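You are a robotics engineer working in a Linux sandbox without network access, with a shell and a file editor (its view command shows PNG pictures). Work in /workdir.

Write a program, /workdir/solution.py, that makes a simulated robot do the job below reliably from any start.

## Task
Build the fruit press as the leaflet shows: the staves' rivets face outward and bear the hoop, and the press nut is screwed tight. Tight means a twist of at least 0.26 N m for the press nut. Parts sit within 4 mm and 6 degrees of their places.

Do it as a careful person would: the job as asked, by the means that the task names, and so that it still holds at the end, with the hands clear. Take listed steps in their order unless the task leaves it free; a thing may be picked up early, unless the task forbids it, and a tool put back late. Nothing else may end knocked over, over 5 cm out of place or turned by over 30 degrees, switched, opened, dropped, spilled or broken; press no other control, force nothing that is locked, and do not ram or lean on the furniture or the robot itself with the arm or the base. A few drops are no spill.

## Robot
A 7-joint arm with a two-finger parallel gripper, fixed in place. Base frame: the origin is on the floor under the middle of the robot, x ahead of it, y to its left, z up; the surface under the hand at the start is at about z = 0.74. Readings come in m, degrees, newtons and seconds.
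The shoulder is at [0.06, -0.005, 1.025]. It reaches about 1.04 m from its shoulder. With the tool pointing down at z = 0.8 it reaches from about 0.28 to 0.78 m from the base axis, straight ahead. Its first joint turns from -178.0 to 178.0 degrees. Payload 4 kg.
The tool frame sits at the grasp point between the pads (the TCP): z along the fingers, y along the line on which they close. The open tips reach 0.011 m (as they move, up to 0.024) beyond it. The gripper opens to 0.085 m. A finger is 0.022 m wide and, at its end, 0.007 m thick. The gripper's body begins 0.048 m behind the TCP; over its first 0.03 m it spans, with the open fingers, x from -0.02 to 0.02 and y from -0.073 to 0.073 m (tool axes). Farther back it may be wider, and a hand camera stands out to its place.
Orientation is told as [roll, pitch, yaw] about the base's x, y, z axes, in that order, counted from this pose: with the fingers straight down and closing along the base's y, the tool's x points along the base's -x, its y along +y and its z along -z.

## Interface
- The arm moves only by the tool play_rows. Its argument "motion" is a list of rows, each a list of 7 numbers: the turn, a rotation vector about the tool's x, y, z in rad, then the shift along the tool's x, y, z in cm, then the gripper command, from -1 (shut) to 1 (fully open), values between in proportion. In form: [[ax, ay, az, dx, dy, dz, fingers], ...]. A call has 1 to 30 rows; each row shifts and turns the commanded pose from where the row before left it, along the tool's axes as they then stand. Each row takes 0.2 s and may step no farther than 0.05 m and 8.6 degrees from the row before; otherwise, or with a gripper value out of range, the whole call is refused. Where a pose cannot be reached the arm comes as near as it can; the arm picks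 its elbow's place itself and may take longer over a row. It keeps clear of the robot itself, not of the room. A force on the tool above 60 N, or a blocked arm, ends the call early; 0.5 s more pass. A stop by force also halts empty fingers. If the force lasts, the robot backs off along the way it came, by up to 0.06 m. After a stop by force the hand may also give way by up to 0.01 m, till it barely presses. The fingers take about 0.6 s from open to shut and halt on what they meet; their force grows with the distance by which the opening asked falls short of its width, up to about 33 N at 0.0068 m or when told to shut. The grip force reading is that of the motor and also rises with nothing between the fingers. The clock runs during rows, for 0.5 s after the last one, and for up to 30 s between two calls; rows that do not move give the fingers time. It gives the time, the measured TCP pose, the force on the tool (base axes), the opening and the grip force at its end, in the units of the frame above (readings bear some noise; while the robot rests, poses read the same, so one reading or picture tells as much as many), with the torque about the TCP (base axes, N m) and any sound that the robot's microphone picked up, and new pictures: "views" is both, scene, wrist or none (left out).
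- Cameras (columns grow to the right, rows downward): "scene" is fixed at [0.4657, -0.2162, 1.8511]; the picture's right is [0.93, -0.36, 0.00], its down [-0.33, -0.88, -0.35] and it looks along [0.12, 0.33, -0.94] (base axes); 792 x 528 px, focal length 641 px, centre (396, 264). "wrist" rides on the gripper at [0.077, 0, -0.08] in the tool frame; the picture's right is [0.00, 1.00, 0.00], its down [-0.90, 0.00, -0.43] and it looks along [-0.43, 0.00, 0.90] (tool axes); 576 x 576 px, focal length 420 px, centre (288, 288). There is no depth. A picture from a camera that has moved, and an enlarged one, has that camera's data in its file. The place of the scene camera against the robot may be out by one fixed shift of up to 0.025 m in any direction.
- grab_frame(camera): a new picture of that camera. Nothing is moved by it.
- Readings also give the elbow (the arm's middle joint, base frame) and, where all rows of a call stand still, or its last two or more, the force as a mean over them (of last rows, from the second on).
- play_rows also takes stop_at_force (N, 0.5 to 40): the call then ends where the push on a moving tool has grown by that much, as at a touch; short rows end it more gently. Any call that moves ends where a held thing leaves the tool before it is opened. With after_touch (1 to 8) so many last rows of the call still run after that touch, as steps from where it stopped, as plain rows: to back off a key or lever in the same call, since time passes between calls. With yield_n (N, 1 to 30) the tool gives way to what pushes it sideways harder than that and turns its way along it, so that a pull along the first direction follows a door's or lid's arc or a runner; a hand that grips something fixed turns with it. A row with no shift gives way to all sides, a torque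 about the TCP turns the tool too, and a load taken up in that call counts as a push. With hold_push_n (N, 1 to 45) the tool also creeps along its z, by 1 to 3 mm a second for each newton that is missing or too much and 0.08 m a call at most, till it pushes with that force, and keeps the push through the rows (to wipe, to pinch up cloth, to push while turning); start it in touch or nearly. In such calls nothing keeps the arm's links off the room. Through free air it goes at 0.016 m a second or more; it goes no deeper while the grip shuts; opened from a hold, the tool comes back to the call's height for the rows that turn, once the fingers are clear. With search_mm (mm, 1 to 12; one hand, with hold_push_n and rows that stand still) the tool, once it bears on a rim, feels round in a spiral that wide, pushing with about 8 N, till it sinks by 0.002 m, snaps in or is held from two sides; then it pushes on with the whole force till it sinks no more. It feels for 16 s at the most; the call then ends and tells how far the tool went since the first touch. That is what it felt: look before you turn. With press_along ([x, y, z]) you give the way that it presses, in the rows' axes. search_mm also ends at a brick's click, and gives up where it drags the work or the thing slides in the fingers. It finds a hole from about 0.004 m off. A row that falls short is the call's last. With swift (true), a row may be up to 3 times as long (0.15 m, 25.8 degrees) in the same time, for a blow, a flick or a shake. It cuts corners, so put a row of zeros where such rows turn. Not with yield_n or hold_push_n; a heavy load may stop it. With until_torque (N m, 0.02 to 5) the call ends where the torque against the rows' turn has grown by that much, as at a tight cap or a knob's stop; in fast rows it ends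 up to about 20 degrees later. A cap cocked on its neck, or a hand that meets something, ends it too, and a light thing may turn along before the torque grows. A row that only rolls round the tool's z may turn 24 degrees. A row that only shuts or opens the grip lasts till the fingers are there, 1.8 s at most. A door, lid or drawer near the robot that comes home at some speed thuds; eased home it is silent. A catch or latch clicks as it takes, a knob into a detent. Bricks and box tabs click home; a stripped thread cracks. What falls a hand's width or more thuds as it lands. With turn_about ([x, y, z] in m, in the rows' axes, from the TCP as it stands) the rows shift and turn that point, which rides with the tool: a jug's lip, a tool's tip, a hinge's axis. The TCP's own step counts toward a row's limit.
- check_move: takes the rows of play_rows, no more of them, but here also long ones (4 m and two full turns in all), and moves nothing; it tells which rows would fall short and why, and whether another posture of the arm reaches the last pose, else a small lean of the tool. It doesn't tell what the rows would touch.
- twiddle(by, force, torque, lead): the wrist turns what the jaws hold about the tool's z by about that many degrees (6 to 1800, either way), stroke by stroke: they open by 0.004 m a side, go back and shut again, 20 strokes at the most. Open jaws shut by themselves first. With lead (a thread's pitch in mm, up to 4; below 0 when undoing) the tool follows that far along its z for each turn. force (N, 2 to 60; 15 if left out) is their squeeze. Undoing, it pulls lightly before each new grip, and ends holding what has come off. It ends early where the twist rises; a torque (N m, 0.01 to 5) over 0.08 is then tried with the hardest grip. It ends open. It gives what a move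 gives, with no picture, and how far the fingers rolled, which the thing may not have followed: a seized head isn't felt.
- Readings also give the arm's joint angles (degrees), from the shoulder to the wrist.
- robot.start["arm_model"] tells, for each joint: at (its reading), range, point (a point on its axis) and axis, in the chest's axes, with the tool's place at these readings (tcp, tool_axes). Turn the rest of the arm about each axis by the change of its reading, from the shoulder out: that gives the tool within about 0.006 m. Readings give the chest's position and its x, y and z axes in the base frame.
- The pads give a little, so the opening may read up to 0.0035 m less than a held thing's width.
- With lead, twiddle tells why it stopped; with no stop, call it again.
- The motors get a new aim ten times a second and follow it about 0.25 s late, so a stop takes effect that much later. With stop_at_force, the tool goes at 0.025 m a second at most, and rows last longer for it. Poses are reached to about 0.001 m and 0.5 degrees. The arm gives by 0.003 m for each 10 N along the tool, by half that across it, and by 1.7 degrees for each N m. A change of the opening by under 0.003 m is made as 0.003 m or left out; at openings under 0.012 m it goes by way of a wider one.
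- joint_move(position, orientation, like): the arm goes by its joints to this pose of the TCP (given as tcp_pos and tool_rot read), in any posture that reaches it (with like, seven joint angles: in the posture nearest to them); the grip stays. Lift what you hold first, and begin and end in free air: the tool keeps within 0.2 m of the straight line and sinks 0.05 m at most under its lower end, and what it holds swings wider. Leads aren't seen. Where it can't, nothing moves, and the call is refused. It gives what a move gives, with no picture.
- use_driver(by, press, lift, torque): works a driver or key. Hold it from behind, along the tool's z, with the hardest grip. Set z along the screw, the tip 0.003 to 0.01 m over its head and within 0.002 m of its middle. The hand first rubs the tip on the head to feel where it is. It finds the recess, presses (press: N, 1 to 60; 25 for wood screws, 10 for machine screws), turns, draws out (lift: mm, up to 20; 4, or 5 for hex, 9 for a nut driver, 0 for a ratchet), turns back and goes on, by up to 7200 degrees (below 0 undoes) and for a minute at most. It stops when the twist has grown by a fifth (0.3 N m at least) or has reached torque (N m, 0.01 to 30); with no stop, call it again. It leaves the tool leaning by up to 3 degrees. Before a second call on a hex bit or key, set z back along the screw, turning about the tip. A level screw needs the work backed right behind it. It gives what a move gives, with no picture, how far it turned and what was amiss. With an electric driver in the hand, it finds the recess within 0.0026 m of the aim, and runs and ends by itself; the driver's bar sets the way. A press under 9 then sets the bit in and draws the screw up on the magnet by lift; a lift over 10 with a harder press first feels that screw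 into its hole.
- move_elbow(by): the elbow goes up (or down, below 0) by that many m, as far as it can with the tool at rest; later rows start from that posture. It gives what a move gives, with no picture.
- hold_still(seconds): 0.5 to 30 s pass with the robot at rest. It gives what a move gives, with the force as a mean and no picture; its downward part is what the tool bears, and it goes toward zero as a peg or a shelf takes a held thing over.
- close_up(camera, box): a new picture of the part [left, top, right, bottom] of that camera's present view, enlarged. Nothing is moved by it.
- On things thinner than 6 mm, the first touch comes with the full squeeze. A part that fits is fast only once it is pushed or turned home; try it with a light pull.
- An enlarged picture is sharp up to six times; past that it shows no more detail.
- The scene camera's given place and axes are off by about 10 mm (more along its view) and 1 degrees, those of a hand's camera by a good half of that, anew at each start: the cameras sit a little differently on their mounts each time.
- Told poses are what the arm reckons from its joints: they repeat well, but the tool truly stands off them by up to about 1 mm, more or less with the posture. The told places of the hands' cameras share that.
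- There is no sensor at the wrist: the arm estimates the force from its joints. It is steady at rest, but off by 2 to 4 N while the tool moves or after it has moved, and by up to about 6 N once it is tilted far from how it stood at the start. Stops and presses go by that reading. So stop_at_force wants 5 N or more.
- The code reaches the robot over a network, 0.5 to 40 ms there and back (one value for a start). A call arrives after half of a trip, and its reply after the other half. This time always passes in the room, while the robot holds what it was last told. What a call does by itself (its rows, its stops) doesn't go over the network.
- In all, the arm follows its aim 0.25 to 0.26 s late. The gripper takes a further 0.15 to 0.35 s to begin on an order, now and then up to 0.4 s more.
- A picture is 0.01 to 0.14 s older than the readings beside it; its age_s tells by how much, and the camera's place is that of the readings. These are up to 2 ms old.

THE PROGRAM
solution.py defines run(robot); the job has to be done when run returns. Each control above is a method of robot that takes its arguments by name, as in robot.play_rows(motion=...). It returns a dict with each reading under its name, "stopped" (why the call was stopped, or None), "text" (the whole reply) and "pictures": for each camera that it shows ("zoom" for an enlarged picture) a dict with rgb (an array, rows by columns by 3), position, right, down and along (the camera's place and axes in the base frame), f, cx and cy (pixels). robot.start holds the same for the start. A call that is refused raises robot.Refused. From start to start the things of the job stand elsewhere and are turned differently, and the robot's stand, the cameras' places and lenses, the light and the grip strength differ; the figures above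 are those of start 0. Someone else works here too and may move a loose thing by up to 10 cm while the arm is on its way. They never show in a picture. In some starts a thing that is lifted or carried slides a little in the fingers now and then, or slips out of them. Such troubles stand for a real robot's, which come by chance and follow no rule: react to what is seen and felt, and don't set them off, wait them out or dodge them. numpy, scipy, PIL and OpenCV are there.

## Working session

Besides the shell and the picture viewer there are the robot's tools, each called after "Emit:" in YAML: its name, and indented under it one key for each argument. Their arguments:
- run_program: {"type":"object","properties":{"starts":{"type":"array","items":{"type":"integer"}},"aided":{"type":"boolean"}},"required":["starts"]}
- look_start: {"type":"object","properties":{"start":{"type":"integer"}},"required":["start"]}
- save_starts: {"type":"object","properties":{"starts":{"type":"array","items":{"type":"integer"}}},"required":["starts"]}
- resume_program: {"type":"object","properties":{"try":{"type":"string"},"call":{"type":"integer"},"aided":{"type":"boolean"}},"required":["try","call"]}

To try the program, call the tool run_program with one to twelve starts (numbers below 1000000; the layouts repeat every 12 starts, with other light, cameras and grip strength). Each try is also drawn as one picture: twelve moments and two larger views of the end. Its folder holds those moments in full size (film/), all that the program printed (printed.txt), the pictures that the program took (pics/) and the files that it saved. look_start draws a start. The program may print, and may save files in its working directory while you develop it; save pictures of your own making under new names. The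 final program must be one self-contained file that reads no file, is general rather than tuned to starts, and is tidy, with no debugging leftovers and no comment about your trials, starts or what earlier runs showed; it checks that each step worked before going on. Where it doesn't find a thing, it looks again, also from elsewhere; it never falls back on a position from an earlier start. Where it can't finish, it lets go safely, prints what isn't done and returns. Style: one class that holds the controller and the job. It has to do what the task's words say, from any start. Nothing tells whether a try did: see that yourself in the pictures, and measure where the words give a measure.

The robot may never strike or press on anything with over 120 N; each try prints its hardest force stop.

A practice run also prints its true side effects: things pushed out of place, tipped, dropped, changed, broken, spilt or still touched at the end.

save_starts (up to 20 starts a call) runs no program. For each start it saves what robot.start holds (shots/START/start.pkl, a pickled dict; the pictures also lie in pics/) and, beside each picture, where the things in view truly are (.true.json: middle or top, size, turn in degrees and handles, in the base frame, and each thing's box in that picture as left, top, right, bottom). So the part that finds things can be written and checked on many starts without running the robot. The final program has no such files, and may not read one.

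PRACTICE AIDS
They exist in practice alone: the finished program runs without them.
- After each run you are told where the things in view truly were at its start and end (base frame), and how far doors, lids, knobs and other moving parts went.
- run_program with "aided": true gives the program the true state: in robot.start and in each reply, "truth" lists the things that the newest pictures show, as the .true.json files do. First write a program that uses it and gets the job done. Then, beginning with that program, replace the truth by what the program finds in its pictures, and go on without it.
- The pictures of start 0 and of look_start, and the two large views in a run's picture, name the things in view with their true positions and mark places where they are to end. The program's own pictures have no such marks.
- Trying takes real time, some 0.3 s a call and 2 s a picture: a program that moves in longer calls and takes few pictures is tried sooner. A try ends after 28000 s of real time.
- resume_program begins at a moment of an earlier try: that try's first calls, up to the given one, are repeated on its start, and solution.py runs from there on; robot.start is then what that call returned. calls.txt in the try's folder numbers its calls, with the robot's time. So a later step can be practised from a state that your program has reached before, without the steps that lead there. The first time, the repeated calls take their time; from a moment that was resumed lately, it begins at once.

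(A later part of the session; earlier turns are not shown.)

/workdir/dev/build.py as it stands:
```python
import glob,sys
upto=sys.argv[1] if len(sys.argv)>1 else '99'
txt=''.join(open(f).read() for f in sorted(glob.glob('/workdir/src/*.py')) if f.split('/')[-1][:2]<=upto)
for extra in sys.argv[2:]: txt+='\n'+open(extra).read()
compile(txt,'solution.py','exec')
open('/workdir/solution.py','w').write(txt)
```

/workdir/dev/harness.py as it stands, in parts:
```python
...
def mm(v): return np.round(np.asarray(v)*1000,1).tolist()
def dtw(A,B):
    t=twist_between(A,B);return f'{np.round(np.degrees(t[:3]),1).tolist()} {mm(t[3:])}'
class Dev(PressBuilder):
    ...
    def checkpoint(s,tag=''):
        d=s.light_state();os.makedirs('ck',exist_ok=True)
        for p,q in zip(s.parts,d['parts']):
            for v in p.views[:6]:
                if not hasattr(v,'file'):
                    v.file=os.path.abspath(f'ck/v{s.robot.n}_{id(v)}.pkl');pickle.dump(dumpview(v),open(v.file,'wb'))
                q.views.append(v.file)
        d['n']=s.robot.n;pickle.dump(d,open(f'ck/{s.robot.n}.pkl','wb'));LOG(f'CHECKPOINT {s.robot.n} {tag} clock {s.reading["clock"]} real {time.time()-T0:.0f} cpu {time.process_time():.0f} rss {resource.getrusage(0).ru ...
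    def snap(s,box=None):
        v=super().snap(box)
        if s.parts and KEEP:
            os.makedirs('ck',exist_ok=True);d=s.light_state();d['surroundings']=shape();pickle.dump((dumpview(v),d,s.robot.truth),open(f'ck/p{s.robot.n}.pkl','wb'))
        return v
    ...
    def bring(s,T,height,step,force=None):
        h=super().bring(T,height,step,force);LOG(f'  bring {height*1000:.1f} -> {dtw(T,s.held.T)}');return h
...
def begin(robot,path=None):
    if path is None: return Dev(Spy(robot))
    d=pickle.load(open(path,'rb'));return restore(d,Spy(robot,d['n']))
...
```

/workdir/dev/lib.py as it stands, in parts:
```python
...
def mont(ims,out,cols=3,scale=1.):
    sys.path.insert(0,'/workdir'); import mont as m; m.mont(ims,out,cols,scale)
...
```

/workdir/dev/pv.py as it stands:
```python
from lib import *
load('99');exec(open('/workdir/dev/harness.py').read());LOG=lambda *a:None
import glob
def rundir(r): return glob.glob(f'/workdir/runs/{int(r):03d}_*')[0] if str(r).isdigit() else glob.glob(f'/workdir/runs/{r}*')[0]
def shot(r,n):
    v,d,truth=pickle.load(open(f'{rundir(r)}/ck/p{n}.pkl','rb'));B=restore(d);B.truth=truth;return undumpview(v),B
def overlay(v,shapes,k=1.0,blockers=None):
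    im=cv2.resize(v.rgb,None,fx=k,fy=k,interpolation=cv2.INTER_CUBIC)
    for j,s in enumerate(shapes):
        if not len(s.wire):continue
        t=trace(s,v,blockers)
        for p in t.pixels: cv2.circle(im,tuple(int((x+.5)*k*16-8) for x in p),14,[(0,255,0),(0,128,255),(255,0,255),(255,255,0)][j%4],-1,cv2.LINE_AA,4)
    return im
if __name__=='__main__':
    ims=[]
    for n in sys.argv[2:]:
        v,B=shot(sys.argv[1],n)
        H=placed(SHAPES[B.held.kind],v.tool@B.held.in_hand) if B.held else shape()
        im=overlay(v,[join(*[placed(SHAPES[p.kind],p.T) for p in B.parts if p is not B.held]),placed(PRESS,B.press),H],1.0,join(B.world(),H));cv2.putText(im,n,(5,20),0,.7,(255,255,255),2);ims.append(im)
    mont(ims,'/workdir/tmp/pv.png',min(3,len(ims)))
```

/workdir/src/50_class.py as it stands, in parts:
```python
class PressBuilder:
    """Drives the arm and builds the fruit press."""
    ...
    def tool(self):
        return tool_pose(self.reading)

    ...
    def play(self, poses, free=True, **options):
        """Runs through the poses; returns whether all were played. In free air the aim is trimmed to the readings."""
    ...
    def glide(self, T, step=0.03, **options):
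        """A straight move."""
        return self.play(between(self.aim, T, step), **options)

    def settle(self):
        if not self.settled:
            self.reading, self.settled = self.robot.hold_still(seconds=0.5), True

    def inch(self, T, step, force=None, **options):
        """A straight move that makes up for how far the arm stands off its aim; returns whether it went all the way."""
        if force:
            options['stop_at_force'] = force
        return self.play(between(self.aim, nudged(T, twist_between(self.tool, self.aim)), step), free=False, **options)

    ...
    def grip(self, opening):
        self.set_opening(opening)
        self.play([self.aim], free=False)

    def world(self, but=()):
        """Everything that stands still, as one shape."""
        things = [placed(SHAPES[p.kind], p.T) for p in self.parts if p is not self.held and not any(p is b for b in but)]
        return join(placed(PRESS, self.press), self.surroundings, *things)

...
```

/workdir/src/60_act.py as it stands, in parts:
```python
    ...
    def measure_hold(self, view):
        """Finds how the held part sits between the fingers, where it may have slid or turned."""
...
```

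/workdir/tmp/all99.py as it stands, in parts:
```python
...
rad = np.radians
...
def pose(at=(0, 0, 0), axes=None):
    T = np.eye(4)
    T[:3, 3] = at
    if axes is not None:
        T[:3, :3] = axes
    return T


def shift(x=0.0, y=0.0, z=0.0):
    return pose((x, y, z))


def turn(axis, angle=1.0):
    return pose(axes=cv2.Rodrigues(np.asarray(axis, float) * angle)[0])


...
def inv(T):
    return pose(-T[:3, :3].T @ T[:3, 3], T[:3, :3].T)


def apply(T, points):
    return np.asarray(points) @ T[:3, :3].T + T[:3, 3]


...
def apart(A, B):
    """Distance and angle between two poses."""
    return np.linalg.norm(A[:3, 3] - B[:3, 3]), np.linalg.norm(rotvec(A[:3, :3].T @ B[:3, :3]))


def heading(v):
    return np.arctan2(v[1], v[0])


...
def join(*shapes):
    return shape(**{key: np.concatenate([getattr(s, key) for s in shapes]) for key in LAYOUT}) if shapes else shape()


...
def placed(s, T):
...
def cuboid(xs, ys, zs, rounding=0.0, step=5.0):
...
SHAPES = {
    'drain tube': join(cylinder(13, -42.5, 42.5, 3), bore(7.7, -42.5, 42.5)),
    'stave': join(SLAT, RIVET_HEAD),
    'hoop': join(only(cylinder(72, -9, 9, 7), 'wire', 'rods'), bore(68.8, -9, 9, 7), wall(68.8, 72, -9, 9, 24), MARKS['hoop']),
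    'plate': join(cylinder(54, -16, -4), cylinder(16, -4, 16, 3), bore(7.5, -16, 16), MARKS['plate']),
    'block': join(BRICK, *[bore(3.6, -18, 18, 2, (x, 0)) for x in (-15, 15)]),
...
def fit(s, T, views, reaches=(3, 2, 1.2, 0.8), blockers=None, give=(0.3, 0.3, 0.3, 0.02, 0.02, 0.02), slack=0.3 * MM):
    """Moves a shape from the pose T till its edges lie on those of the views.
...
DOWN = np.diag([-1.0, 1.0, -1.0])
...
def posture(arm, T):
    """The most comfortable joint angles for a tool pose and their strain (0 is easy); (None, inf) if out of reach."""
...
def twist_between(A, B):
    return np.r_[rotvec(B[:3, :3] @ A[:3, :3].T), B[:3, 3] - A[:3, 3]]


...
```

Emit:
resume_program:
  try: "014_start7"
  call: 232
  aided: true

```text
start 7: the program ran to its end; ended at 414 s after 44 calls; force stops 0; side effects: press nut is still touched; picture: runs/015_start7/film.png
truly, at the start (base frame, m): press stave middle [0.475, 0.503, 0.758], turned -120.0 degrees; press stave middle [0.288, 0.438, 0.757], turned -53.0 degrees; press stave middle [0.196, 0.679, 0.795], turned 38.0 degrees; press stave middle [0.257, 0.766, 0.795], turned 59.0 degrees; press stave middle [0.325, 0.63, 0.806], turned -23.0 degrees; press stave middle [0.13, 0.509, 0.795], turned 115.0 degrees; press stave middle [0.41, 0.591, 0.768], turned 140.0 degrees; press stave middle [0.483, 0.652, 0.754], turned -57.0 degrees; press stave middle [0.21, 0.468, 0.756], turned 82.0 degrees; press stave middle [0.52, 0.603, 0.752], turned 97.0 degrees; pressing block middle [0.156, 0.57, 0.769], turned -144.0 degrees; pressing block middle [0.44, 0.198, 0.766], turned 41.0 degrees; drain tube middle [0.265, 0.555, 0.793], turned 120.0 degrees; press hoop middle [0.745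, 0.257, 0.76], turned -45.0 degrees; pressing plate middle [0.559, 0.144, 0.767], turned 135.0 degrees; thrust disc middle [0.638, 0.017, 0.757], turned -67.0 degrees
truly, at the end (base frame, m): press stave middle [0.475, 0.503, 0.758], turned -120.0 degrees; press stave middle [0.288, 0.438, 0.757], turned -53.0 degrees; press stave middle [0.196, 0.679, 0.795], turned 38.0 degrees; press stave middle [0.257, 0.766, 0.795], turned 59.0 degrees; press stave middle [0.325, 0.63, 0.806], turned -23.0 degrees; press stave middle [0.13, 0.509, 0.795], turned 115.0 degrees; press stave middle [0.41, 0.591, 0.768], turned 140.0 degrees; press stave middle [0.483, 0.652, 0.754], turned -57.0 degrees; press stave middle [0.209, 0.468, 0.756], turned 82.0 degrees; pressing block middle [0.5, 0.344, 0.902], turned -46.0 degrees; pressing block middle [0.545, 0.389, 0.902], turned 134.0 degrees; press hoop middle [0.745, 0.257, 0.76], turned -45.0 degrees; pressing plate middle [0.523, 0.367, 0.888], turned 134.0 degrees; thrust disc middle [0.523, 0.367, 0.926], turned 95.0 degrees; brass washer middle [0.523, 0.367, 0.933], turned -149.0 degrees; press nut middle [0.523, 0.367, 0.966], turned 75.0 degrees
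grasp [[ 0.866  0.5    0.    -0.   ]
 [ 0.5   -0.866  0.    -0.   ]
 [ 0.     0.    -1.     0.013]
 [ 0.     0.     0.     1.   ]] 0.032
[38.5, 41.2, 0.9, 55.2, -0.6, 83.3, -23.0] None
0.004342408508445542
0.002040276633260077
-0.012259723366739902
None
```

```bash
cd /workdir; tail -42 runs/015_start7/log.txt | cut -c1-170; ls runs/015_start7/ck; cd dev; python3 pv.py 15 $(ls ../runs/015_start7/ck | grep ^p | tr -d 'p.kl' | tail -6)
```

```text
   #237 r5 stop_a=8 t359.8 F[-0.3, -2.6, 2.1] Mz0.19 w44.8 z0.786  
   #238 r4 stop_a=6 t361.1 F[1.0, -3.5, 2.7] Mz0.16 w44.8 z0.7805  
   #239 r1  t362.8 F[0.2, -2.0, 2.4] Mz0.14 w31.8 z0.7805  
   #240 r4 stop_a=20 t364.1 F[-0.5, -1.7, -0.9] Mz-0.01 w31.8 z0.7932  
   #241 r3  t365.2 F[-0.2, -2.2, -2.5] Mz0.04 w31.8 z0.8243  
   #242 r30  t371.9 F[2.5, -2.9, -1.8] Mz0.09 w31.8 z0.8775  
   #243 r12  t374.8 F[-0.7, -2.2, 0.1] Mz0.14 w31.8 z0.8281  
  p245 hold credit 0.88 [0.0, -0.1, 0.1] [-0.5, -0.0, -0.1]
   #246 r2  t377.1 F[0.6, -2.8, 0.0] Mz0.29 w31.8 z0.8131  
  bring 30.0 -> [-0.3, 0.0, 0.4] [-0.4, -0.2, 29.9]
   #247 r5 stop_a=8 t378.6 F[0.5, -3.0, 2.1] Mz0.24 w31.8 z0.7889  
  bring 6.0 -> [-0.3, 0.0, -0.3] [0.8, -0.6, 5.7]
   #248 r9 stop_a=5 t381.1 F[0.4, -1.4, 2.3] Mz0.1 w31.8 z0.7811 stopped in row 9: the force on the tool changed by as much as was aske 
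  bring -7.0 -> [0.1, -0.2, -0.3] [-0.3, 0.4, -2.1]
   #249 r1  t382.2 F[0.5, -1.6, 2.2] Mz0.1 w41.1 z0.7811  
   #250 r3  t383.3 F[0.6, -2.6, -0.1] Mz0.11 w41.1 z0.7985  
   #251 r2  t384.2 F[0.7, -3.1, 1.0] Mz0.28 w41.1 z0.842  
  p253 confirm press nut credit 0.82 [-0.0, -0.1, -0.6] [0.2, -0.0, -0.0] 
   #254 r21  t390.5 F[0.2, -2.0, 0.3] Mz-0.03 w46.2 z0.8476  
  p256 confirm press nut credit 0.78 [-0.0, 0.1, -0.1] [-0.6, 0.3, 0.0] 
   #257 r2  t392.5 F[-0.4, -0.2, -0.9] Mz0.08 w46.2 z0.8081  
   #258 r5 stop_a=8 t394.0 F[-0.9, -2.9, 3.0] Mz0.05 w46.2 z0.7853  
   #259 r4 stop_a=6 t395.4 F[-1.2, -3.8, 0.7] Mz-0.04 w46.2 z0.779  
   #260 r1  t397.0 F[-1.6, -2.0, 1.1] Mz0.04 w31.4 z0.7791  
   #261 r4 stop_a=20 t398.3 F[0.4, -2.5, -2.4] Mz-0.11 w31.4 z0.7909  
   #262 r3  t399.4 F[0.1, -0.6, -1.2] Mz-0.2 w31.4 z0.8244  
   #263 r11  t402.2 F[-0.5, -0.1, 0.5] Mz-0.02 w31.4 z1.0149  
  p265 hold credit 0.88 [0.0, -0.4, -0.0] [0.5, 0.0, -0.2]
   #266 r1  t404.4 F[1.6, -1.7, -1.1] Mz-0.01 w31.4 z1.0133  
  bring 50.0 -> [0.1, -0.1, 0.0] [-1.2, 0.3, 50.5]
   #267 r4 stop_a=8 t405.7 F[-0.2, -2.4, 1.3] Mz0.0 w31.4 z0.997  
  bring 35.0 -> [0.1, 0.2, -0.1] [0.6, -0.7, 34.2]
  p269 hold credit 0.88 [0.0, -0.2, 0.0] [0.0, 0.0, -0.1]
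  p269 sight [-0.5, -0.3, 0.0]
CHECKPOINT 269 above clock 406.8 real 447 cpu 5 rss 271 {'play': 69, 'hold': 7, 'grab': 4}
   #271 r2 stop_a=6 t408.0 F[0.5, -1.6, 1.2] Mz0.12 w31.4 z0.9951  
  bring 32.5 -> [0.0, 0.3, -0.1] [0.6, 0.4, 32.3]
   #272 r2 stop_a=6 t409.0 F[0.0, -0.6, 0.8] Mz-0.01 w31.4 z0.9928  
  bring 30.0 -> [-0.2, -0.1, -0.1] [-0.6, -0.3, 30.0]
   #273 r15 stop_a=6 t412.5 F[-0.3, -1.4, 0.7] Mz0.11 w31.4 z0.9785  
  bring 16.0 -> [-0.2, -0.1, -0.1] [-0.1, 0.2, 15.7]
CHECKPOINT 276 on clock 413.5 real 457 cpu 5 rss 271 {'play': 76, 'hold': 8, 'grab': 6}
232.pkl
269.pkl
276.pkl
p235.pkl
p245.pkl
p253.pkl
p256.pkl
p265.pkl
p269.pkl
p275.pkl
```

View /workdir/tmp/pv.png

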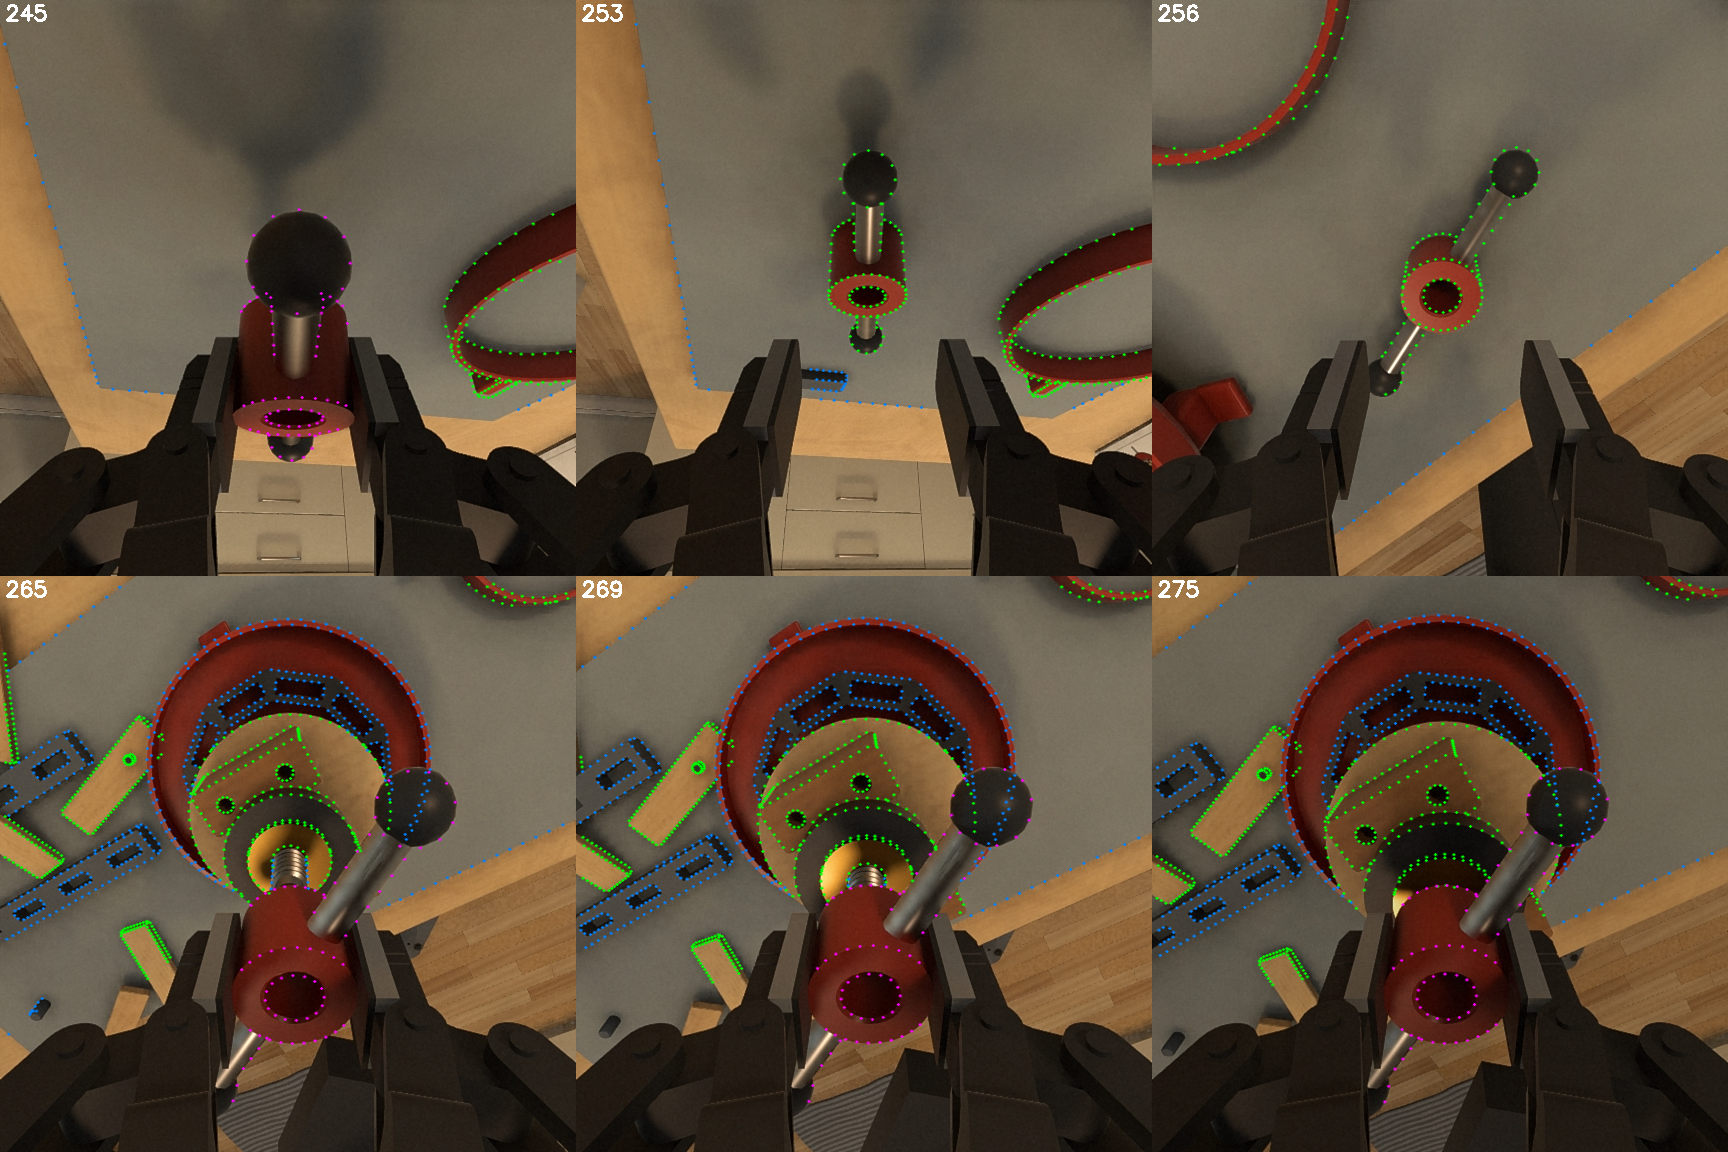

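```bash
cd /workdir; cat > dev/n2.py <<'EOF'
def nt(B):
    t=[t for t in B.robot.grab_frame(camera='wrist')['truth']+B.robot.grab_frame(camera='scene')['truth'] if t['name']=='press nut']
    return (mm(apply(inv(B.press),t[0]['centre'])),{k:v for k,v in t[0].items() if k not in('name','centre','box','size')}) if t else None
def st(B,tag):
    B.settle();print(tag,'z',mm((inv(B.press)@B.tool@B.held.in_hand)[:3,3]),'F',B.reading['wrist_force'],'M',B.reading['moment'],'j7',B.reading['joint angles'][6],B.reading['stopped'],B.reading.get('sound'))
def run(robot):
    B=begin(robot,'/workdir/runs/015_start7/ck/276.pkl');part=B.held
    T=B.tool@part.in_hand;T[2,3]=B.press[2,3]+.141
    print(B.bring(T,-.002,.001,6));st(B,'down');print(nt(B))
    for k in range(4):
        P=[B.aim@turn(Z,rad(7.5*i)) for i in range(1,7)]
        B.play(P,free=False,hold_push_n=6);B.aim=B.tool;st(B,k)
    print(B.reading['text']);print(nt(B));B.snap()
    B.checkpoint('on')
EOF
python3 dev/build.py 99 dev/harness.py dev/n2.py
```

```text
(no output)
```

Emit:
resume_program:
  try: "015_start7"
  call: 276
  aided: true

```text
start 7: the program ran to its end; ended at 429 s after 15 calls; force stops 0; side effects: press nut is still touched; picture: runs/016_start7/film.png
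truly, at the start (base frame, m): press stave middle [0.475, 0.503, 0.758], turned -120.0 degrees; press stave middle [0.288, 0.438, 0.757], turned -53.0 degrees; press stave middle [0.196, 0.679, 0.795], turned 38.0 degrees; press stave middle [0.257, 0.766, 0.795], turned 59.0 degrees; press stave middle [0.325, 0.63, 0.806], turned -23.0 degrees; press stave middle [0.13, 0.509, 0.795], turned 115.0 degrees; press stave middle [0.41, 0.591, 0.768], turned 140.0 degrees; press stave middle [0.483, 0.652, 0.754], turned -57.0 degrees; press stave middle [0.21, 0.468, 0.756], turned 82.0 degrees; press stave middle [0.52, 0.603, 0.752], turned 97.0 degrees; pressing block middle [0.156, 0.57, 0.769], turned -144.0 degrees; pressing block middle [0.44, 0.198, 0.766], turned 41.0 degrees; drain tube middle [0.265, 0.555, 0.793], turned 120.0 degrees; press hoop middle [0.745, 0.257, 0.76], turned -45.0 degrees; pressing plate middle [0.559, 0.144, 0.767], turned 135.0 degrees; thrust disc middle [0.638, 0.017, 0.757], turned -67.0 degrees
truly, at the end (base frame, m): press stave middle [0.475, 0.503, 0.758], turned -120.0 degrees; press stave middle [0.289, 0.438, 0.757], turned -53.0 degrees; press stave middle [0.196, 0.679, 0.795], turned 38.0 degrees; press stave middle [0.257, 0.766, 0.795], turned 59.0 degrees; press stave middle [0.325, 0.63, 0.806], turned -23.0 degrees; press stave middle [0.13, 0.509, 0.795], turned 115.0 degrees; press stave middle [0.483, 0.652, 0.754], turned -57.0 degrees; press stave middle [0.209, 0.468, 0.756], turned 82.0 degrees; press stave middle [0.52, 0.603, 0.752], turned 97.0 degrees; pressing block middle [0.5, 0.344, 0.902], turned -46.0 degrees; pressing block middle [0.545, 0.389, 0.902], turned 134.0 degrees; press hoop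 middle [0.745, 0.257, 0.76], turned -45.0 degrees; pressing plate middle [0.523, 0.367, 0.888], turned 134.0 degrees; thrust disc middle [0.523, 0.367, 0.926], turned 95.0 degrees; brass washer middle [0.523, 0.367, 0.933], turned -149.0 degrees; press nut middle [0.523, 0.368, 0.96], turned -109.0 degrees
0.011673250673234215
down z [-0.4, -0.2, 152.7] F [-0.8, -1.3, -0.8] M [0.28, -0.15, 0.06] j7 -23.3 None None
([-1.4, 0.3, 152.5], {'yaw': 75.0, 'tilt': 0, 'foot_top_z': [0.946, 0.976]})
0 z [-0.5, -0.0, 152.4] F [1.6, -2.1, 5.0] M [0.0, 0.06, -0.12] j7 -64.1 None None
1 z [-0.2, 0.2, 152.1] F [1.3, -0.4, 3.2] M [-0.09, 0.17, -0.04] j7 -105.1 None None
2 z [-0.1, 0.3, 151.8] F [-0.5, -2.2, 2.9] M [0.15, -0.08, -0.09] j7 -145.9 None None
3 z [-1.2, -1.3, 150.4] F [-3.9, -2.6, -2.5] M [0.05, -0.16, 0.02] j7 -175.6 None None
clock: 428.7
tcp_pos: [0.5214, 0.3666, 0.9721]
tool_rot: [-0.2, -0.4, 14.8]
wrist_force: [-3.9, -2.6, -2.5]
mean force: [-3.74, -2.52, -2.05]
moment: [0.05, -0.16, 0.02]
width: 0.0311
finger_force: 21.1
joint angles: [65.3, 53.4, 69.7, 60.7, -48.7, 92.4, -175.6]
elbow: [0.2111, 0.3059, 1.2712]
chest position: [-0.0, 0.0001, 1.0247]
chest axes: [[1.0, 0.0, 0.0], [0.0, 1.0, 0.0], [0.0, 0.0, 1.0]]
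([-1.4, 0.3, 151.5], {'yaw': -109.0, 'tilt': 0, 'foot_top_z': [0.945, 0.975]})
```

```bash
cd /workdir; cat > dev/n3.py <<'EOF'
def nt(B):
    t=[t for t in B.robot.grab_frame(camera='wrist')['truth']+B.robot.grab_frame(camera='scene')['truth'] if t['name']=='press nut']
    return (mm(apply(inv(B.press),t[0]['centre']))[2],t[0]['yaw']) if t else None
def st(B,tag):
    B.settle();print(tag,'z',mm((inv(B.press)@B.tool@B.held.in_hand)[:3,3]),'F',B.reading['wrist_force'],'Mz',B.reading['moment'][2],'j7',B.reading['joint angles'][6],'yaw',B.reading['tool_rot'][2],B.reading['stopped'] or '',B.reading.get('sound') or '')
def run(robot):
    B=begin(robot,'/workdir/runs/016_start7/ck/291.pkl');nut=B.held
    nut.T=B.tool@nut.in_hand;B.aim=B.tool
    nut.T=pose((*B.press[:2,3],B.press[2,3]+.1515))@turn(Z,heading(nut.T[:3,0]))
    G=pose((0,0,.016),DOWN);B.held=None
    for k in range(12):
        B.grip(.046);B.glide(shift(z=.021)@B.aim,.011)
        T=min([nut.T@turn(Z,a)@G for a in(0,np.pi)],key=lambda T:abs(posture(B.arm,T)[0][6]-rad(90)) if posture(B.arm,T)[0] is not None else 9)
        up=shift(z=.021)@T
        a=(heading(up[:3,0])-heading(B.aim[:3,0]))%(2*np.pi)
        B.play([B.aim@turn(Z,-a*i/12) for i in range(1,13)]);B.inch(up,.01)
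        v=B.snap();T0=nut.T;nut.T,_=fit(SHAPES['press nut'],nut.T,[v],(2,1.2,.8),B.world([nut]),(1e-4,1e-4,.1,1e-5,1e-5,.003),1e-6)
        print(k,'seen',mm(nut.T[2,3]-B.press[2,3]),dtw(T0,nut.T),nt(B))
        if nut.T[2,3]-B.press[2,3]<.1435: break
        T=nut.T@inv(T0)@T
        B.inch(T,.005,8);B.grip(0);B.held=nut;nut.in_hand=inv(B.tool)@nut.T;st(B,' gripped')
        P=[B.aim@turn(Z,rad(7.5*i))@shift(z=.0025*7.5*i/360) for i in range(1,25)]
        B.play(P,free=False,until_torque=.3);st(B,' turned')
        nut.T=pose((*B.press[:2,3],(B.tool@nut.in_hand)[2,3]))@turn(Z,heading((B.tool@nut.in_hand)[:3,0]));B.held=None
    B.checkpoint('near')
EOF
ls runs/016_start7/ck; python3 dev/build.py 99 dev/harness.py dev/n3.py
```

```text
291.pkl
p291.pkl
```

Emit:
resume_program:
  try: "016_start7"
  call: 291
  aided: true

```text
start 7: the program crashed; ended at 431 s after 3 calls; force stops 0; side effects: none; picture: runs/017_start7/film.png
truly, at the start (base frame, m): press stave middle [0.475, 0.503, 0.758], turned -120.0 degrees; press stave middle [0.288, 0.438, 0.757], turned -53.0 degrees; press stave middle [0.196, 0.679, 0.795], turned 38.0 degrees; press stave middle [0.257, 0.766, 0.795], turned 59.0 degrees; press stave middle [0.325, 0.63, 0.806], turned -23.0 degrees; press stave middle [0.13, 0.509, 0.795], turned 115.0 degrees; press stave middle [0.41, 0.591, 0.768], turned 140.0 degrees; press stave middle [0.483, 0.652, 0.754], turned -57.0 degrees; press stave middle [0.21, 0.468, 0.756], turned 82.0 degrees; press stave middle [0.52, 0.603, 0.752], turned 97.0 degrees; pressing block middle [0.156, 0.57, 0.769], turned -144.0 degrees; pressing block middle [0.44, 0.198, 0.766], turned 41.0 degrees; drain tube middle [0.265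, 0.555, 0.793], turned 120.0 degrees; press hoop middle [0.745, 0.257, 0.76], turned -45.0 degrees; pressing plate middle [0.559, 0.144, 0.767], turned 135.0 degrees; thrust disc middle [0.638, 0.017, 0.757], turned -67.0 degrees
truly, at the end (base frame, m): press stave middle [0.475, 0.503, 0.758], turned -120.0 degrees; press stave middle [0.289, 0.438, 0.757], turned -53.0 degrees; press stave middle [0.196, 0.679, 0.795], turned 38.0 degrees; press stave middle [0.257, 0.766, 0.795], turned 59.0 degrees; press stave middle [0.325, 0.63, 0.806], turned -23.0 degrees; press stave middle [0.13, 0.509, 0.795], turned 115.0 degrees; press stave middle [0.41, 0.591, 0.768], turned 140.0 degrees; press stave middle [0.483, 0.652, 0.754], turned -57.0 degrees; press stave middle [0.209, 0.468, 0.756], turned 82.0 degrees; press stave middle [0.52, 0.603, 0.752], turned 97.0 degrees; pressing block middle [0.5, 0.344, 0.902], turned -46.0 degrees; pressing block middle [0.545, 0.389, 0.902], turned 134.0 degrees; press hoop middle [0.745, 0.257, 0.76], turned -45.0 degrees; pressing plate middle [0.523, 0.367, 0.888], turned 134.0 degrees; thrust disc middle [0.523, 0.367, 0.926], turned 95.0 degrees; brass washer middle [0.523, 0.367, 0.933], turned -149.0 degrees
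Traceback (most recent call last):
  File "solution.py", line 2222, in run
    B.play([B.aim@turn(Z,-a*i/12) for i in range(1,13)]);B.inch(up,.01)
    ~~~~~~^^^^^^^^^^^^^^^^^^^^^^^^^^^^^^^^^^^^^^^^^^^^^^
  File "solution.py", line 1366, in play
    self.reading, self.settled = self.robot.play_rows(motion=rows_for(self.aim, batch, self.fingers), **options), False
                                 ~~~~~~~~~~~~~~~~~~~~^^^^^^^^^^^^^^^^^^^^^^^^^^^^^^^^^^^^^^^^^^^^^^^^^^^^^^^^^^^
  File "solution.py", line 2124, in f
    t0=time.time();r=getattr(s.robot,name)(**k);s.n+=1;SPENT[name]=SPENT.get(name,0)+time.time()-t0
                     ~~~~~~~~~~~~~~~~~~~~~^^^^^
Refused: row 1 steps farther than a row can; nothing moved
```

```bash
cd /workdir; sed -i 's#-a\*i/12) for i in range(1,13)#-a*i/16) for i in range(1,17)#' dev/n3.py; python3 dev/build.py 99 dev/harness.py dev/n3.py
```

```text
(no output)
```

Emit:
resume_program:
  try: "016_start7"
  call: 291
  aided: true

```text
start 7: the program ran to its end; ended at 607 s after 125 calls; force stops 0; side effects: none; picture: runs/018_start7/film.png
truly, at the start (base frame, m): press stave middle [0.475, 0.503, 0.758], turned -120.0 degrees; press stave middle [0.288, 0.438, 0.757], turned -53.0 degrees; press stave middle [0.196, 0.679, 0.795], turned 38.0 degrees; press stave middle [0.257, 0.766, 0.795], turned 59.0 degrees; press stave middle [0.325, 0.63, 0.806], turned -23.0 degrees; press stave middle [0.13, 0.509, 0.795], turned 115.0 degrees; press stave middle [0.41, 0.591, 0.768], turned 140.0 degrees; press stave middle [0.483, 0.652, 0.754], turned -57.0 degrees; press stave middle [0.21, 0.468, 0.756], turned 82.0 degrees; press stave middle [0.52, 0.603, 0.752], turned 97.0 degrees; pressing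 block middle [0.156, 0.57, 0.769], turned -144.0 degrees; pressing block middle [0.44, 0.198, 0.766], turned 41.0 degrees; drain tube middle [0.265, 0.555, 0.793], turned 120.0 degrees; press hoop middle [0.745, 0.257, 0.76], turned -45.0 degrees; pressing plate middle [0.559, 0.144, 0.767], turned 135.0 degrees; thrust disc middle [0.638, 0.017, 0.757], turned -67.0 degrees
truly, at the end (base frame, m): press stave middle [0.475, 0.503, 0.758], turned -120.0 degrees; press stave middle [0.289, 0.438, 0.757], turned -53.0 degrees; press stave middle [0.196, 0.679, 0.795], turned 38.0 degrees; press stave middle [0.257, 0.766, 0.795], turned 59.0 degrees; press stave middle [0.325, 0.63, 0.806], turned -23.0 degrees; press stave middle [0.13, 0.509, 0.795], turned 115.0 degrees; press stave middle [0.41, 0.591, 0.768], turned 139.0 degrees; press stave middle [0.483, 0.652, 0.754], turned -57.0 degrees; press stave middle [0.209, 0.468, 0.756], turned 82.0 degrees; pressing block middle [0.5, 0.344, 0.902], turned -46.0 degrees; pressing block middle [0.545, 0.389, 0.902], turned 134.0 degrees; press hoop middle [0.745, 0.256, 0.76], turned -45.0 degrees; pressing plate middle [0.523, 0.367, 0.888], turned 134.0 degrees; thrust disc middle [0.523, 0.367, 0.926], turned 95.0 degrees; brass washer middle [0.523, 0.367, 0.933], turned -149.0 degrees; press nut middle [0.523, 0.367, 0.952], turned 174.0 degrees
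0 seen 151.4 [-0.0, -0.0, 0.6] [0.0, 0.0, -0.1] (151.5, -109.0)
 gripped z [-0.0, -0.0, 151.4] F [-1.0, -0.8, 1.4] Mz 0.03 j7 105.9 yaw -14.9  
 turned z [-0.0, 0.2, 150.5] F [-0.6, -1.5, 5.3] Mz 0.17 j7 -59.0 yaw 165.1  
1 seen 150.4 [0.0, -0.0, 1.3] [0.0, 0.0, -0.1] None
 gripped z [0.0, -0.0, 150.4] F [-1.6, -2.6, 1.7] Mz 0.06 j7 107.7 yaw -13.2  
 turned z [-0.4, 0.2, 149.6] F [0.8, -1.5, 6.2] Mz -0.06 j7 -57.2 yaw 166.6  
2 seen 149.7 [-0.0, 0.0, 0.3] [0.0, 0.0, 0.1] None
 gripped z [0.0, 0.0, 149.7] F [1.8, -1.5, 1.7] Mz 0.03 j7 108.4 yaw -13.1  
 turned z [-0.3, -0.0, 148.5] F [1.8, 1.8, 4.6] Mz -0.12 j7 -56.3 yaw 166.6  
3 seen 149.0 [-0.0, 0.0, 0.4] [0.0, 0.0, 0.5] None
 gripped z [-0.1, 0.1, 149.0] F [1.9, -2.3, 1.8] Mz 0.02 j7 108.1 yaw -13.3  
 turned z [-0.2, 0.1, 148.2] F [3.0, -0.7, 3.1] Mz -0.1 j7 -55.5 yaw 167.0  
4 seen 147.9 [0.0, -0.0, -0.1] [0.0, -0.0, -0.3] None
 gripped z [0.0, -0.0, 147.9] F [1.7, 1.4, 0.1] Mz 0.0 j7 109.1 yaw -13.1  
 turned z [-0.2, 0.3, 147.2] F [0.6, -1.7, 6.2] Mz 0.12 j7 -54.8 yaw 166.9  
5 seen 146.8 [0.0, -0.0, -0.3] [0.0, -0.0, -0.4] None
 gripped z [0.0, -0.0, 146.8] F [2.2, -0.8, 2.8] Mz -0.09 j7 109.0 yaw -13.3  
 turned z [-0.1, -0.2, 146.5] F [0.9, -1.1, 3.7] Mz -0.06 j7 42.5 yaw -86.5  
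6 seen 146.0 [-0.0, 0.0, 0.2] [0.0, 0.0, -0.5] (146.5, -5.0)
 gripped z [0.0, -0.0, 146.0] F [-1.9, -1.0, 0.6] Mz 0.14 j7 42.7 yaw -86.0  
 turned z [-0.1, 0.1, 145.1] F [2.7, -1.6, 6.1] Mz 0.06 j7 -121.2 yaw 93.7  
7 seen 145.1 [0.0, -0.0, -0.1] [-0.0, -0.0, -0.1] (145.5, 174.0)
 gripped z [0.0, -0.0, 145.1] F [1.7, 0.5, 1.4] Mz 0.14 j7 43.0 yaw -86.8  
 turned z [-0.3, -0.2, 144.2] F [0.0, -2.8, 6.4] Mz 0.29 j7 -120.1 yaw 93.3  
8 seen 144.1 [-0.0, -0.0, -0.5] [-0.0, 0.0, -0.1] (144.5, -6.0)
 gripped z [-0.0, -0.0, 144.1] F [1.8, -1.7, 2.2] Mz 0.06 j7 42.8 yaw -87.1  
 turned z [-0.2, 0.3, 143.3] F [1.3, -0.1, 1.7] Mz -0.01 j7 -120.1 yaw 92.9  
9 seen 143.3 [-0.0, 0.0, -0.4] [0.0, -0.0, 0.0] (143.5, 174.0)
```

```bash
cd /workdir; ls runs/018_start7/ck | grep -v p[0-9]; cat > dev/n4.py <<'EOF'
def run(robot):
    B=begin(robot,'/workdir/runs/018_start7/ck/416.pkl');nut=[p for p in B.parts if p.kind=='press nut'][0]
    G=pose((0,0,.016),DOWN);tot=0
    for k in range(6):
        B.grip(.046)
        if k:B.glide(shift(z=.021)@B.aim,.011)
        T=min([nut.T@turn(Z,a)@G for a in(0,np.pi)],key=lambda T:abs(posture(B.arm,T)[0][6]-rad(90)) if posture(B.arm,T)[0] is not None else 9)
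        up=shift(z=.021)@T
        a=(heading(up[:3,0])-heading(B.aim[:3,0])+.3)%(2*np.pi)-.3
        B.play([B.aim@turn(Z,-a*i/16) for i in range(1,17)]);B.inch(up,.01)
        v=B.snap();T0=nut.T;nut.T,_=fit(SHAPES['press nut'],nut.T,[v],(2,1.2,.8),B.world([nut]),(1e-4,1e-4,.1,1e-5,1e-5,.003),1e-6)
        print(k,'seen',mm(nut.T[2,3]-B.press[2,3]),dtw(T0,nut.T))
        T=nut.T@inv(T0)@T
        B.inch(T,.005,8);B.grip(0);B.held=nut;nut.in_hand=inv(B.tool)@nut.T;B.checkpoint();out=[];t0=B.tool;done=False
        for j in range(18 if k else 1):
            P=[B.aim@turn(Z,rad(5*i if k else 7.5*i))@shift(z=.002*5*i/360) for i in range(1,3 if k else 25)]
            B.play(P,free=False);r=B.reading
            out.append(f"{np.degrees(apart(t0,B.tool)[1]):.0f}:{r['moment'][2]}/{r['wrist_force'][2]:.0f}{r.get('sound') or ''}{r['stopped'] or ''}")
            if r.get('sound') or r['stopped'] or abs(r['moment'][2])>3: done=True;break
        print(' '.join(out))
        nut.T=pose((*B.press[:2,3],(B.tool@nut.in_hand)[2,3]))@turn(Z,heading((B.tool@nut.in_hand)[:3,0]));B.held=None
        if done:print(B.reading['text']);break
EOF
python3 dev/build.py 99 dev/harness.py dev/n4.py
```

```text
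416.pkl
```

Emit:
resume_program:
  try: "018_start7"
  call: 416
  aided: true

```text
start 7: the program ran to its end; ended at 756 s after 127 calls; force stops 0; side effects: press nut is still touched; picture: runs/019_start7/film.png
truly, at the start (base frame, m): press stave middle [0.475, 0.503, 0.758], turned -120.0 degrees; press stave middle [0.288, 0.438, 0.757], turned -53.0 degrees; press stave middle [0.196, 0.679, 0.795], turned 38.0 degrees; press stave middle [0.257, 0.766, 0.795], turned 59.0 degrees; press stave middle [0.325, 0.63, 0.806], turned -23.0 degrees; press stave middle [0.13, 0.509, 0.795], turned 115.0 degrees; press stave middle [0.41, 0.591, 0.768], turned 140.0 degrees; press stave middle [0.483, 0.652, 0.754], turned -57.0 degrees; press stave middle [0.21, 0.468, 0.756], turned 82.0 degrees; press stave middle [0.52, 0.603, 0.752], turned 97.0 degrees; pressing block middle [0.156, 0.57, 0.769], turned -144.0 degrees; pressing block middle [0.44, 0.198, 0.766], turned 41.0 degrees; drain tube middle [0.265, 0.555, 0.793], turned 120.0 degrees; press hoop middle [0.745, 0.257, 0.76], turned -45.0 degrees; pressing plate middle [0.559, 0.144, 0.767], turned 135.0 degrees; thrust disc middle [0.638, 0.017, 0.757], turned -67.0 degrees
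truly, at the end (base frame, m): press stave middle [0.481, 0.506, 0.758], turned -100.0 degrees; press stave middle [0.289, 0.439, 0.757], turned -53.0 degrees; press stave middle [0.196, 0.679, 0.795], turned 38.0 degrees; press stave middle [0.257, 0.766, 0.795], turned 59.0 degrees; press stave middle [0.325, 0.63, 0.806], turned -23.0 degrees; press stave middle [0.13, 0.509, 0.795], turned 115.0 degrees; press stave middle [0.41, 0.591, 0.768], turned 139.0 degrees; press stave middle [0.483, 0.652, 0.754], turned -57.0 degrees; press stave middle [0.209, 0.468, 0.756], turned 83.0 degrees; press stave middle [0.52, 0.603, 0.752], turned 97.0 degrees; pressing block middle [0.521, 0.335, 0.906], turned 17.0 degrees; pressing block middle [0.503, 0.396, 0.905], turned -163.0 degrees; press hoop middle [0.744, 0.256, 0.76], turned -45.0 degrees; pressing plate middle [0.512, 0.365, 0.891], turned -162.0 degrees; thrust disc middle [0.511, 0.366, 0.929], turned 155.0 degrees; brass washer middle [0.51, 0.366, 0.936], turned -93.0 degrees
0 seen 143.3 [0.0, -0.0, 0.5] [-0.0, -0.0, 0.0]
180:0.05/3
1 seen 142.5 [-0.0, 0.0, -0.7] [0.0, -0.0, 0.3]
10:0.11/1 20:0.0/1 30:0.06/-0 40:0.06/1 50:0.0/0 60:-0.02/1 70:0.05/2 80:0.1/1 90:-0.1/1 100:0.14/2 110:0.15/1 120:-0.04/1 130:0.08/1 140:0.12/1 150:0.1/1 160:0.09/2 170:0.14/0 180:0.12/0
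2 seen 141.5 [-0.0, -0.0, 0.1] [-0.0, -0.0, -0.2]
10:0.08/3 20:-0.12/3 30:0.14/0 40:-0.02/2 50:-0.03/2 60:-0.17/2 70:0.09/2 80:0.23/3 90:0.1/-1 100:0.08/-1 110:0.34/-1 120:0.2/-2 130:0.19/-1 140:0.2/1 150:0.06/2 160:0.22/2 169:0.74/2 178:1.06/4
3 seen 140.7 [-0.0, -0.0, -0.6] [-0.0, -0.0, -1.6]
8:1.51/3 18:1.65/3 26:2.35/3 36:2.66/2 47:2.46/0 57:2.11/1 67:2.08/-0 77:2.48/0 87:2.21/0 97:2.31/4 106:2.53/2 117:2.23/3 126:2.66/2 136:2.52/3 147:1.91/1 157:2.41/4 166:2.63/4 176:2.61/3
4 seen 142.1 [0.0, -0.0, 0.6] [-0.0, -0.0, 1.8]
7:2.32/2 18:1.93/0 28:2.09/1 38:2.48/1 48:2.44/0 58:2.62/0 68:2.52/2 77:2.51/2 88:2.45/2 98:2.42/2 108:2.2/3 118:2.46/3 128:2.07/2 138:1.91/5 149:1.99/6 158:2.6/6 168:2.01/5 178:2.37/4
5 seen 142.2 [-0.0, -0.0, -0.7] [-0.0, -0.0, -0.2]
9:0.44/4 19:0.44/6 29:0.22/6 39:0.2/6 50:-0.03/5 60:0.16/6 70:0.11/-0stopped in row 2: the held thing left the tool; the commanded pose is now the measured one
clock: 756.1
tcp_pos: [0.5315, 0.3765, 0.9829]
tool_rot: [-0.8, 1.9, -150.4]
wrist_force: [8.4, 0.4, -0.4]
moment: [0.16, -0.2, 0.11]
width: 0.0
finger_force: 17.3
joint angles: [35.3, 42.2, -6.5, 56.3, 4.0, 79.7, -11.1]
elbow: [0.2932, 0.159, 1.3371]
joints allow a turn about the tool's z of: [180.0, -210.0]
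chest position: [0.0003, 0.0002, 1.0247]
chest axes: [[1.0, 0.0, -0.0003], [0.0, 1.0, -0.0001], [0.0003, 0.0001, 1.0]]
stopped in row 2: the held thing left the tool; the commanded pose is now the measured one
```

```bash
cd /workdir/dev
cat > r2.py <<'EOF'
from pv import *
import re
rows=[]
for s in (0,1,2,3,4,7):
    r=f'014_start{s}';kind=None;first=False
    for l in open(f'/workdir/runs/{r}/log.txt'):
        if l.startswith('MOVE'): kind=l[5:].split('>')[0];first=True
        m=re.match(r'  p(\d+) hold',l)
        if m and first and kind=='block' and 'flat' not in l: rows.append((r,int(m[1])));first=False
shots=[shot(*r) for r in rows]
for dims in ((27,11,18,1.7),(27,11,18,1.0),(27,11,18,.5),(27,11,18,0.),(27,11.3,18.3,1.7)):
    BRICK=cuboid((-dims[0],dims[0]),(-dims[1],dims[1]),(-dims[2],dims[2]),dims[3],4);out=[]
    for v,B in shots:
        T=B.held.in_hand.copy()
        for _ in range(4): PressBuilder.measure_hold(B,v)
        t=twist_between(T,B.held.in_hand);out.append([np.degrees(t[1]),t[3]*1e3,t[5]*1e3,B.held.credit]);B.held.in_hand=T
    print(dims,np.median(out,0).round(2),np.percentile(out,[20,80],axis=0).round(1).tolist())
ims=[]
BRICK=cuboid((-27,27),(-11,11),(-18,18),1.7,4)
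for v,B in shots[:6]:
    H=placed(BRICK,v.tool@B.held.in_hand);ims.append(overlay(v,[H],2.)[500:1000,200:950])
mont(ims,'/workdir/tmp/pv.png',2)
EOF
python3 r2.py
```

```text
(27, 11, 18, 1.7) [ 0.77  1.09 -1.15  0.83] [[-0.1, 0.3, -1.8, 0.8], [1.5, 1.4, -0.1, 0.9]]
(27, 11, 18, 1.0) [ 0.77  1.09 -1.15  0.83] [[-0.1, 0.3, -1.8, 0.8], [1.5, 1.4, -0.1, 0.9]]
(27, 11, 18, 0.5) [ 0.77  1.09 -1.15  0.83] [[-0.1, 0.3, -1.8, 0.8], [1.5, 1.4, -0.1, 0.9]]
(27, 11, 18, 0.0) [ 0.77  1.09 -1.15  0.83] [[-0.1, 0.3, -1.8, 0.8], [1.5, 1.4, -0.1, 0.9]]
(27, 11.3, 18.3, 1.7) [ 0.77  1.09 -1.15  0.83] [[-0.1, 0.3, -1.8, 0.8], [1.5, 1.4, -0.1, 0.9]]
```

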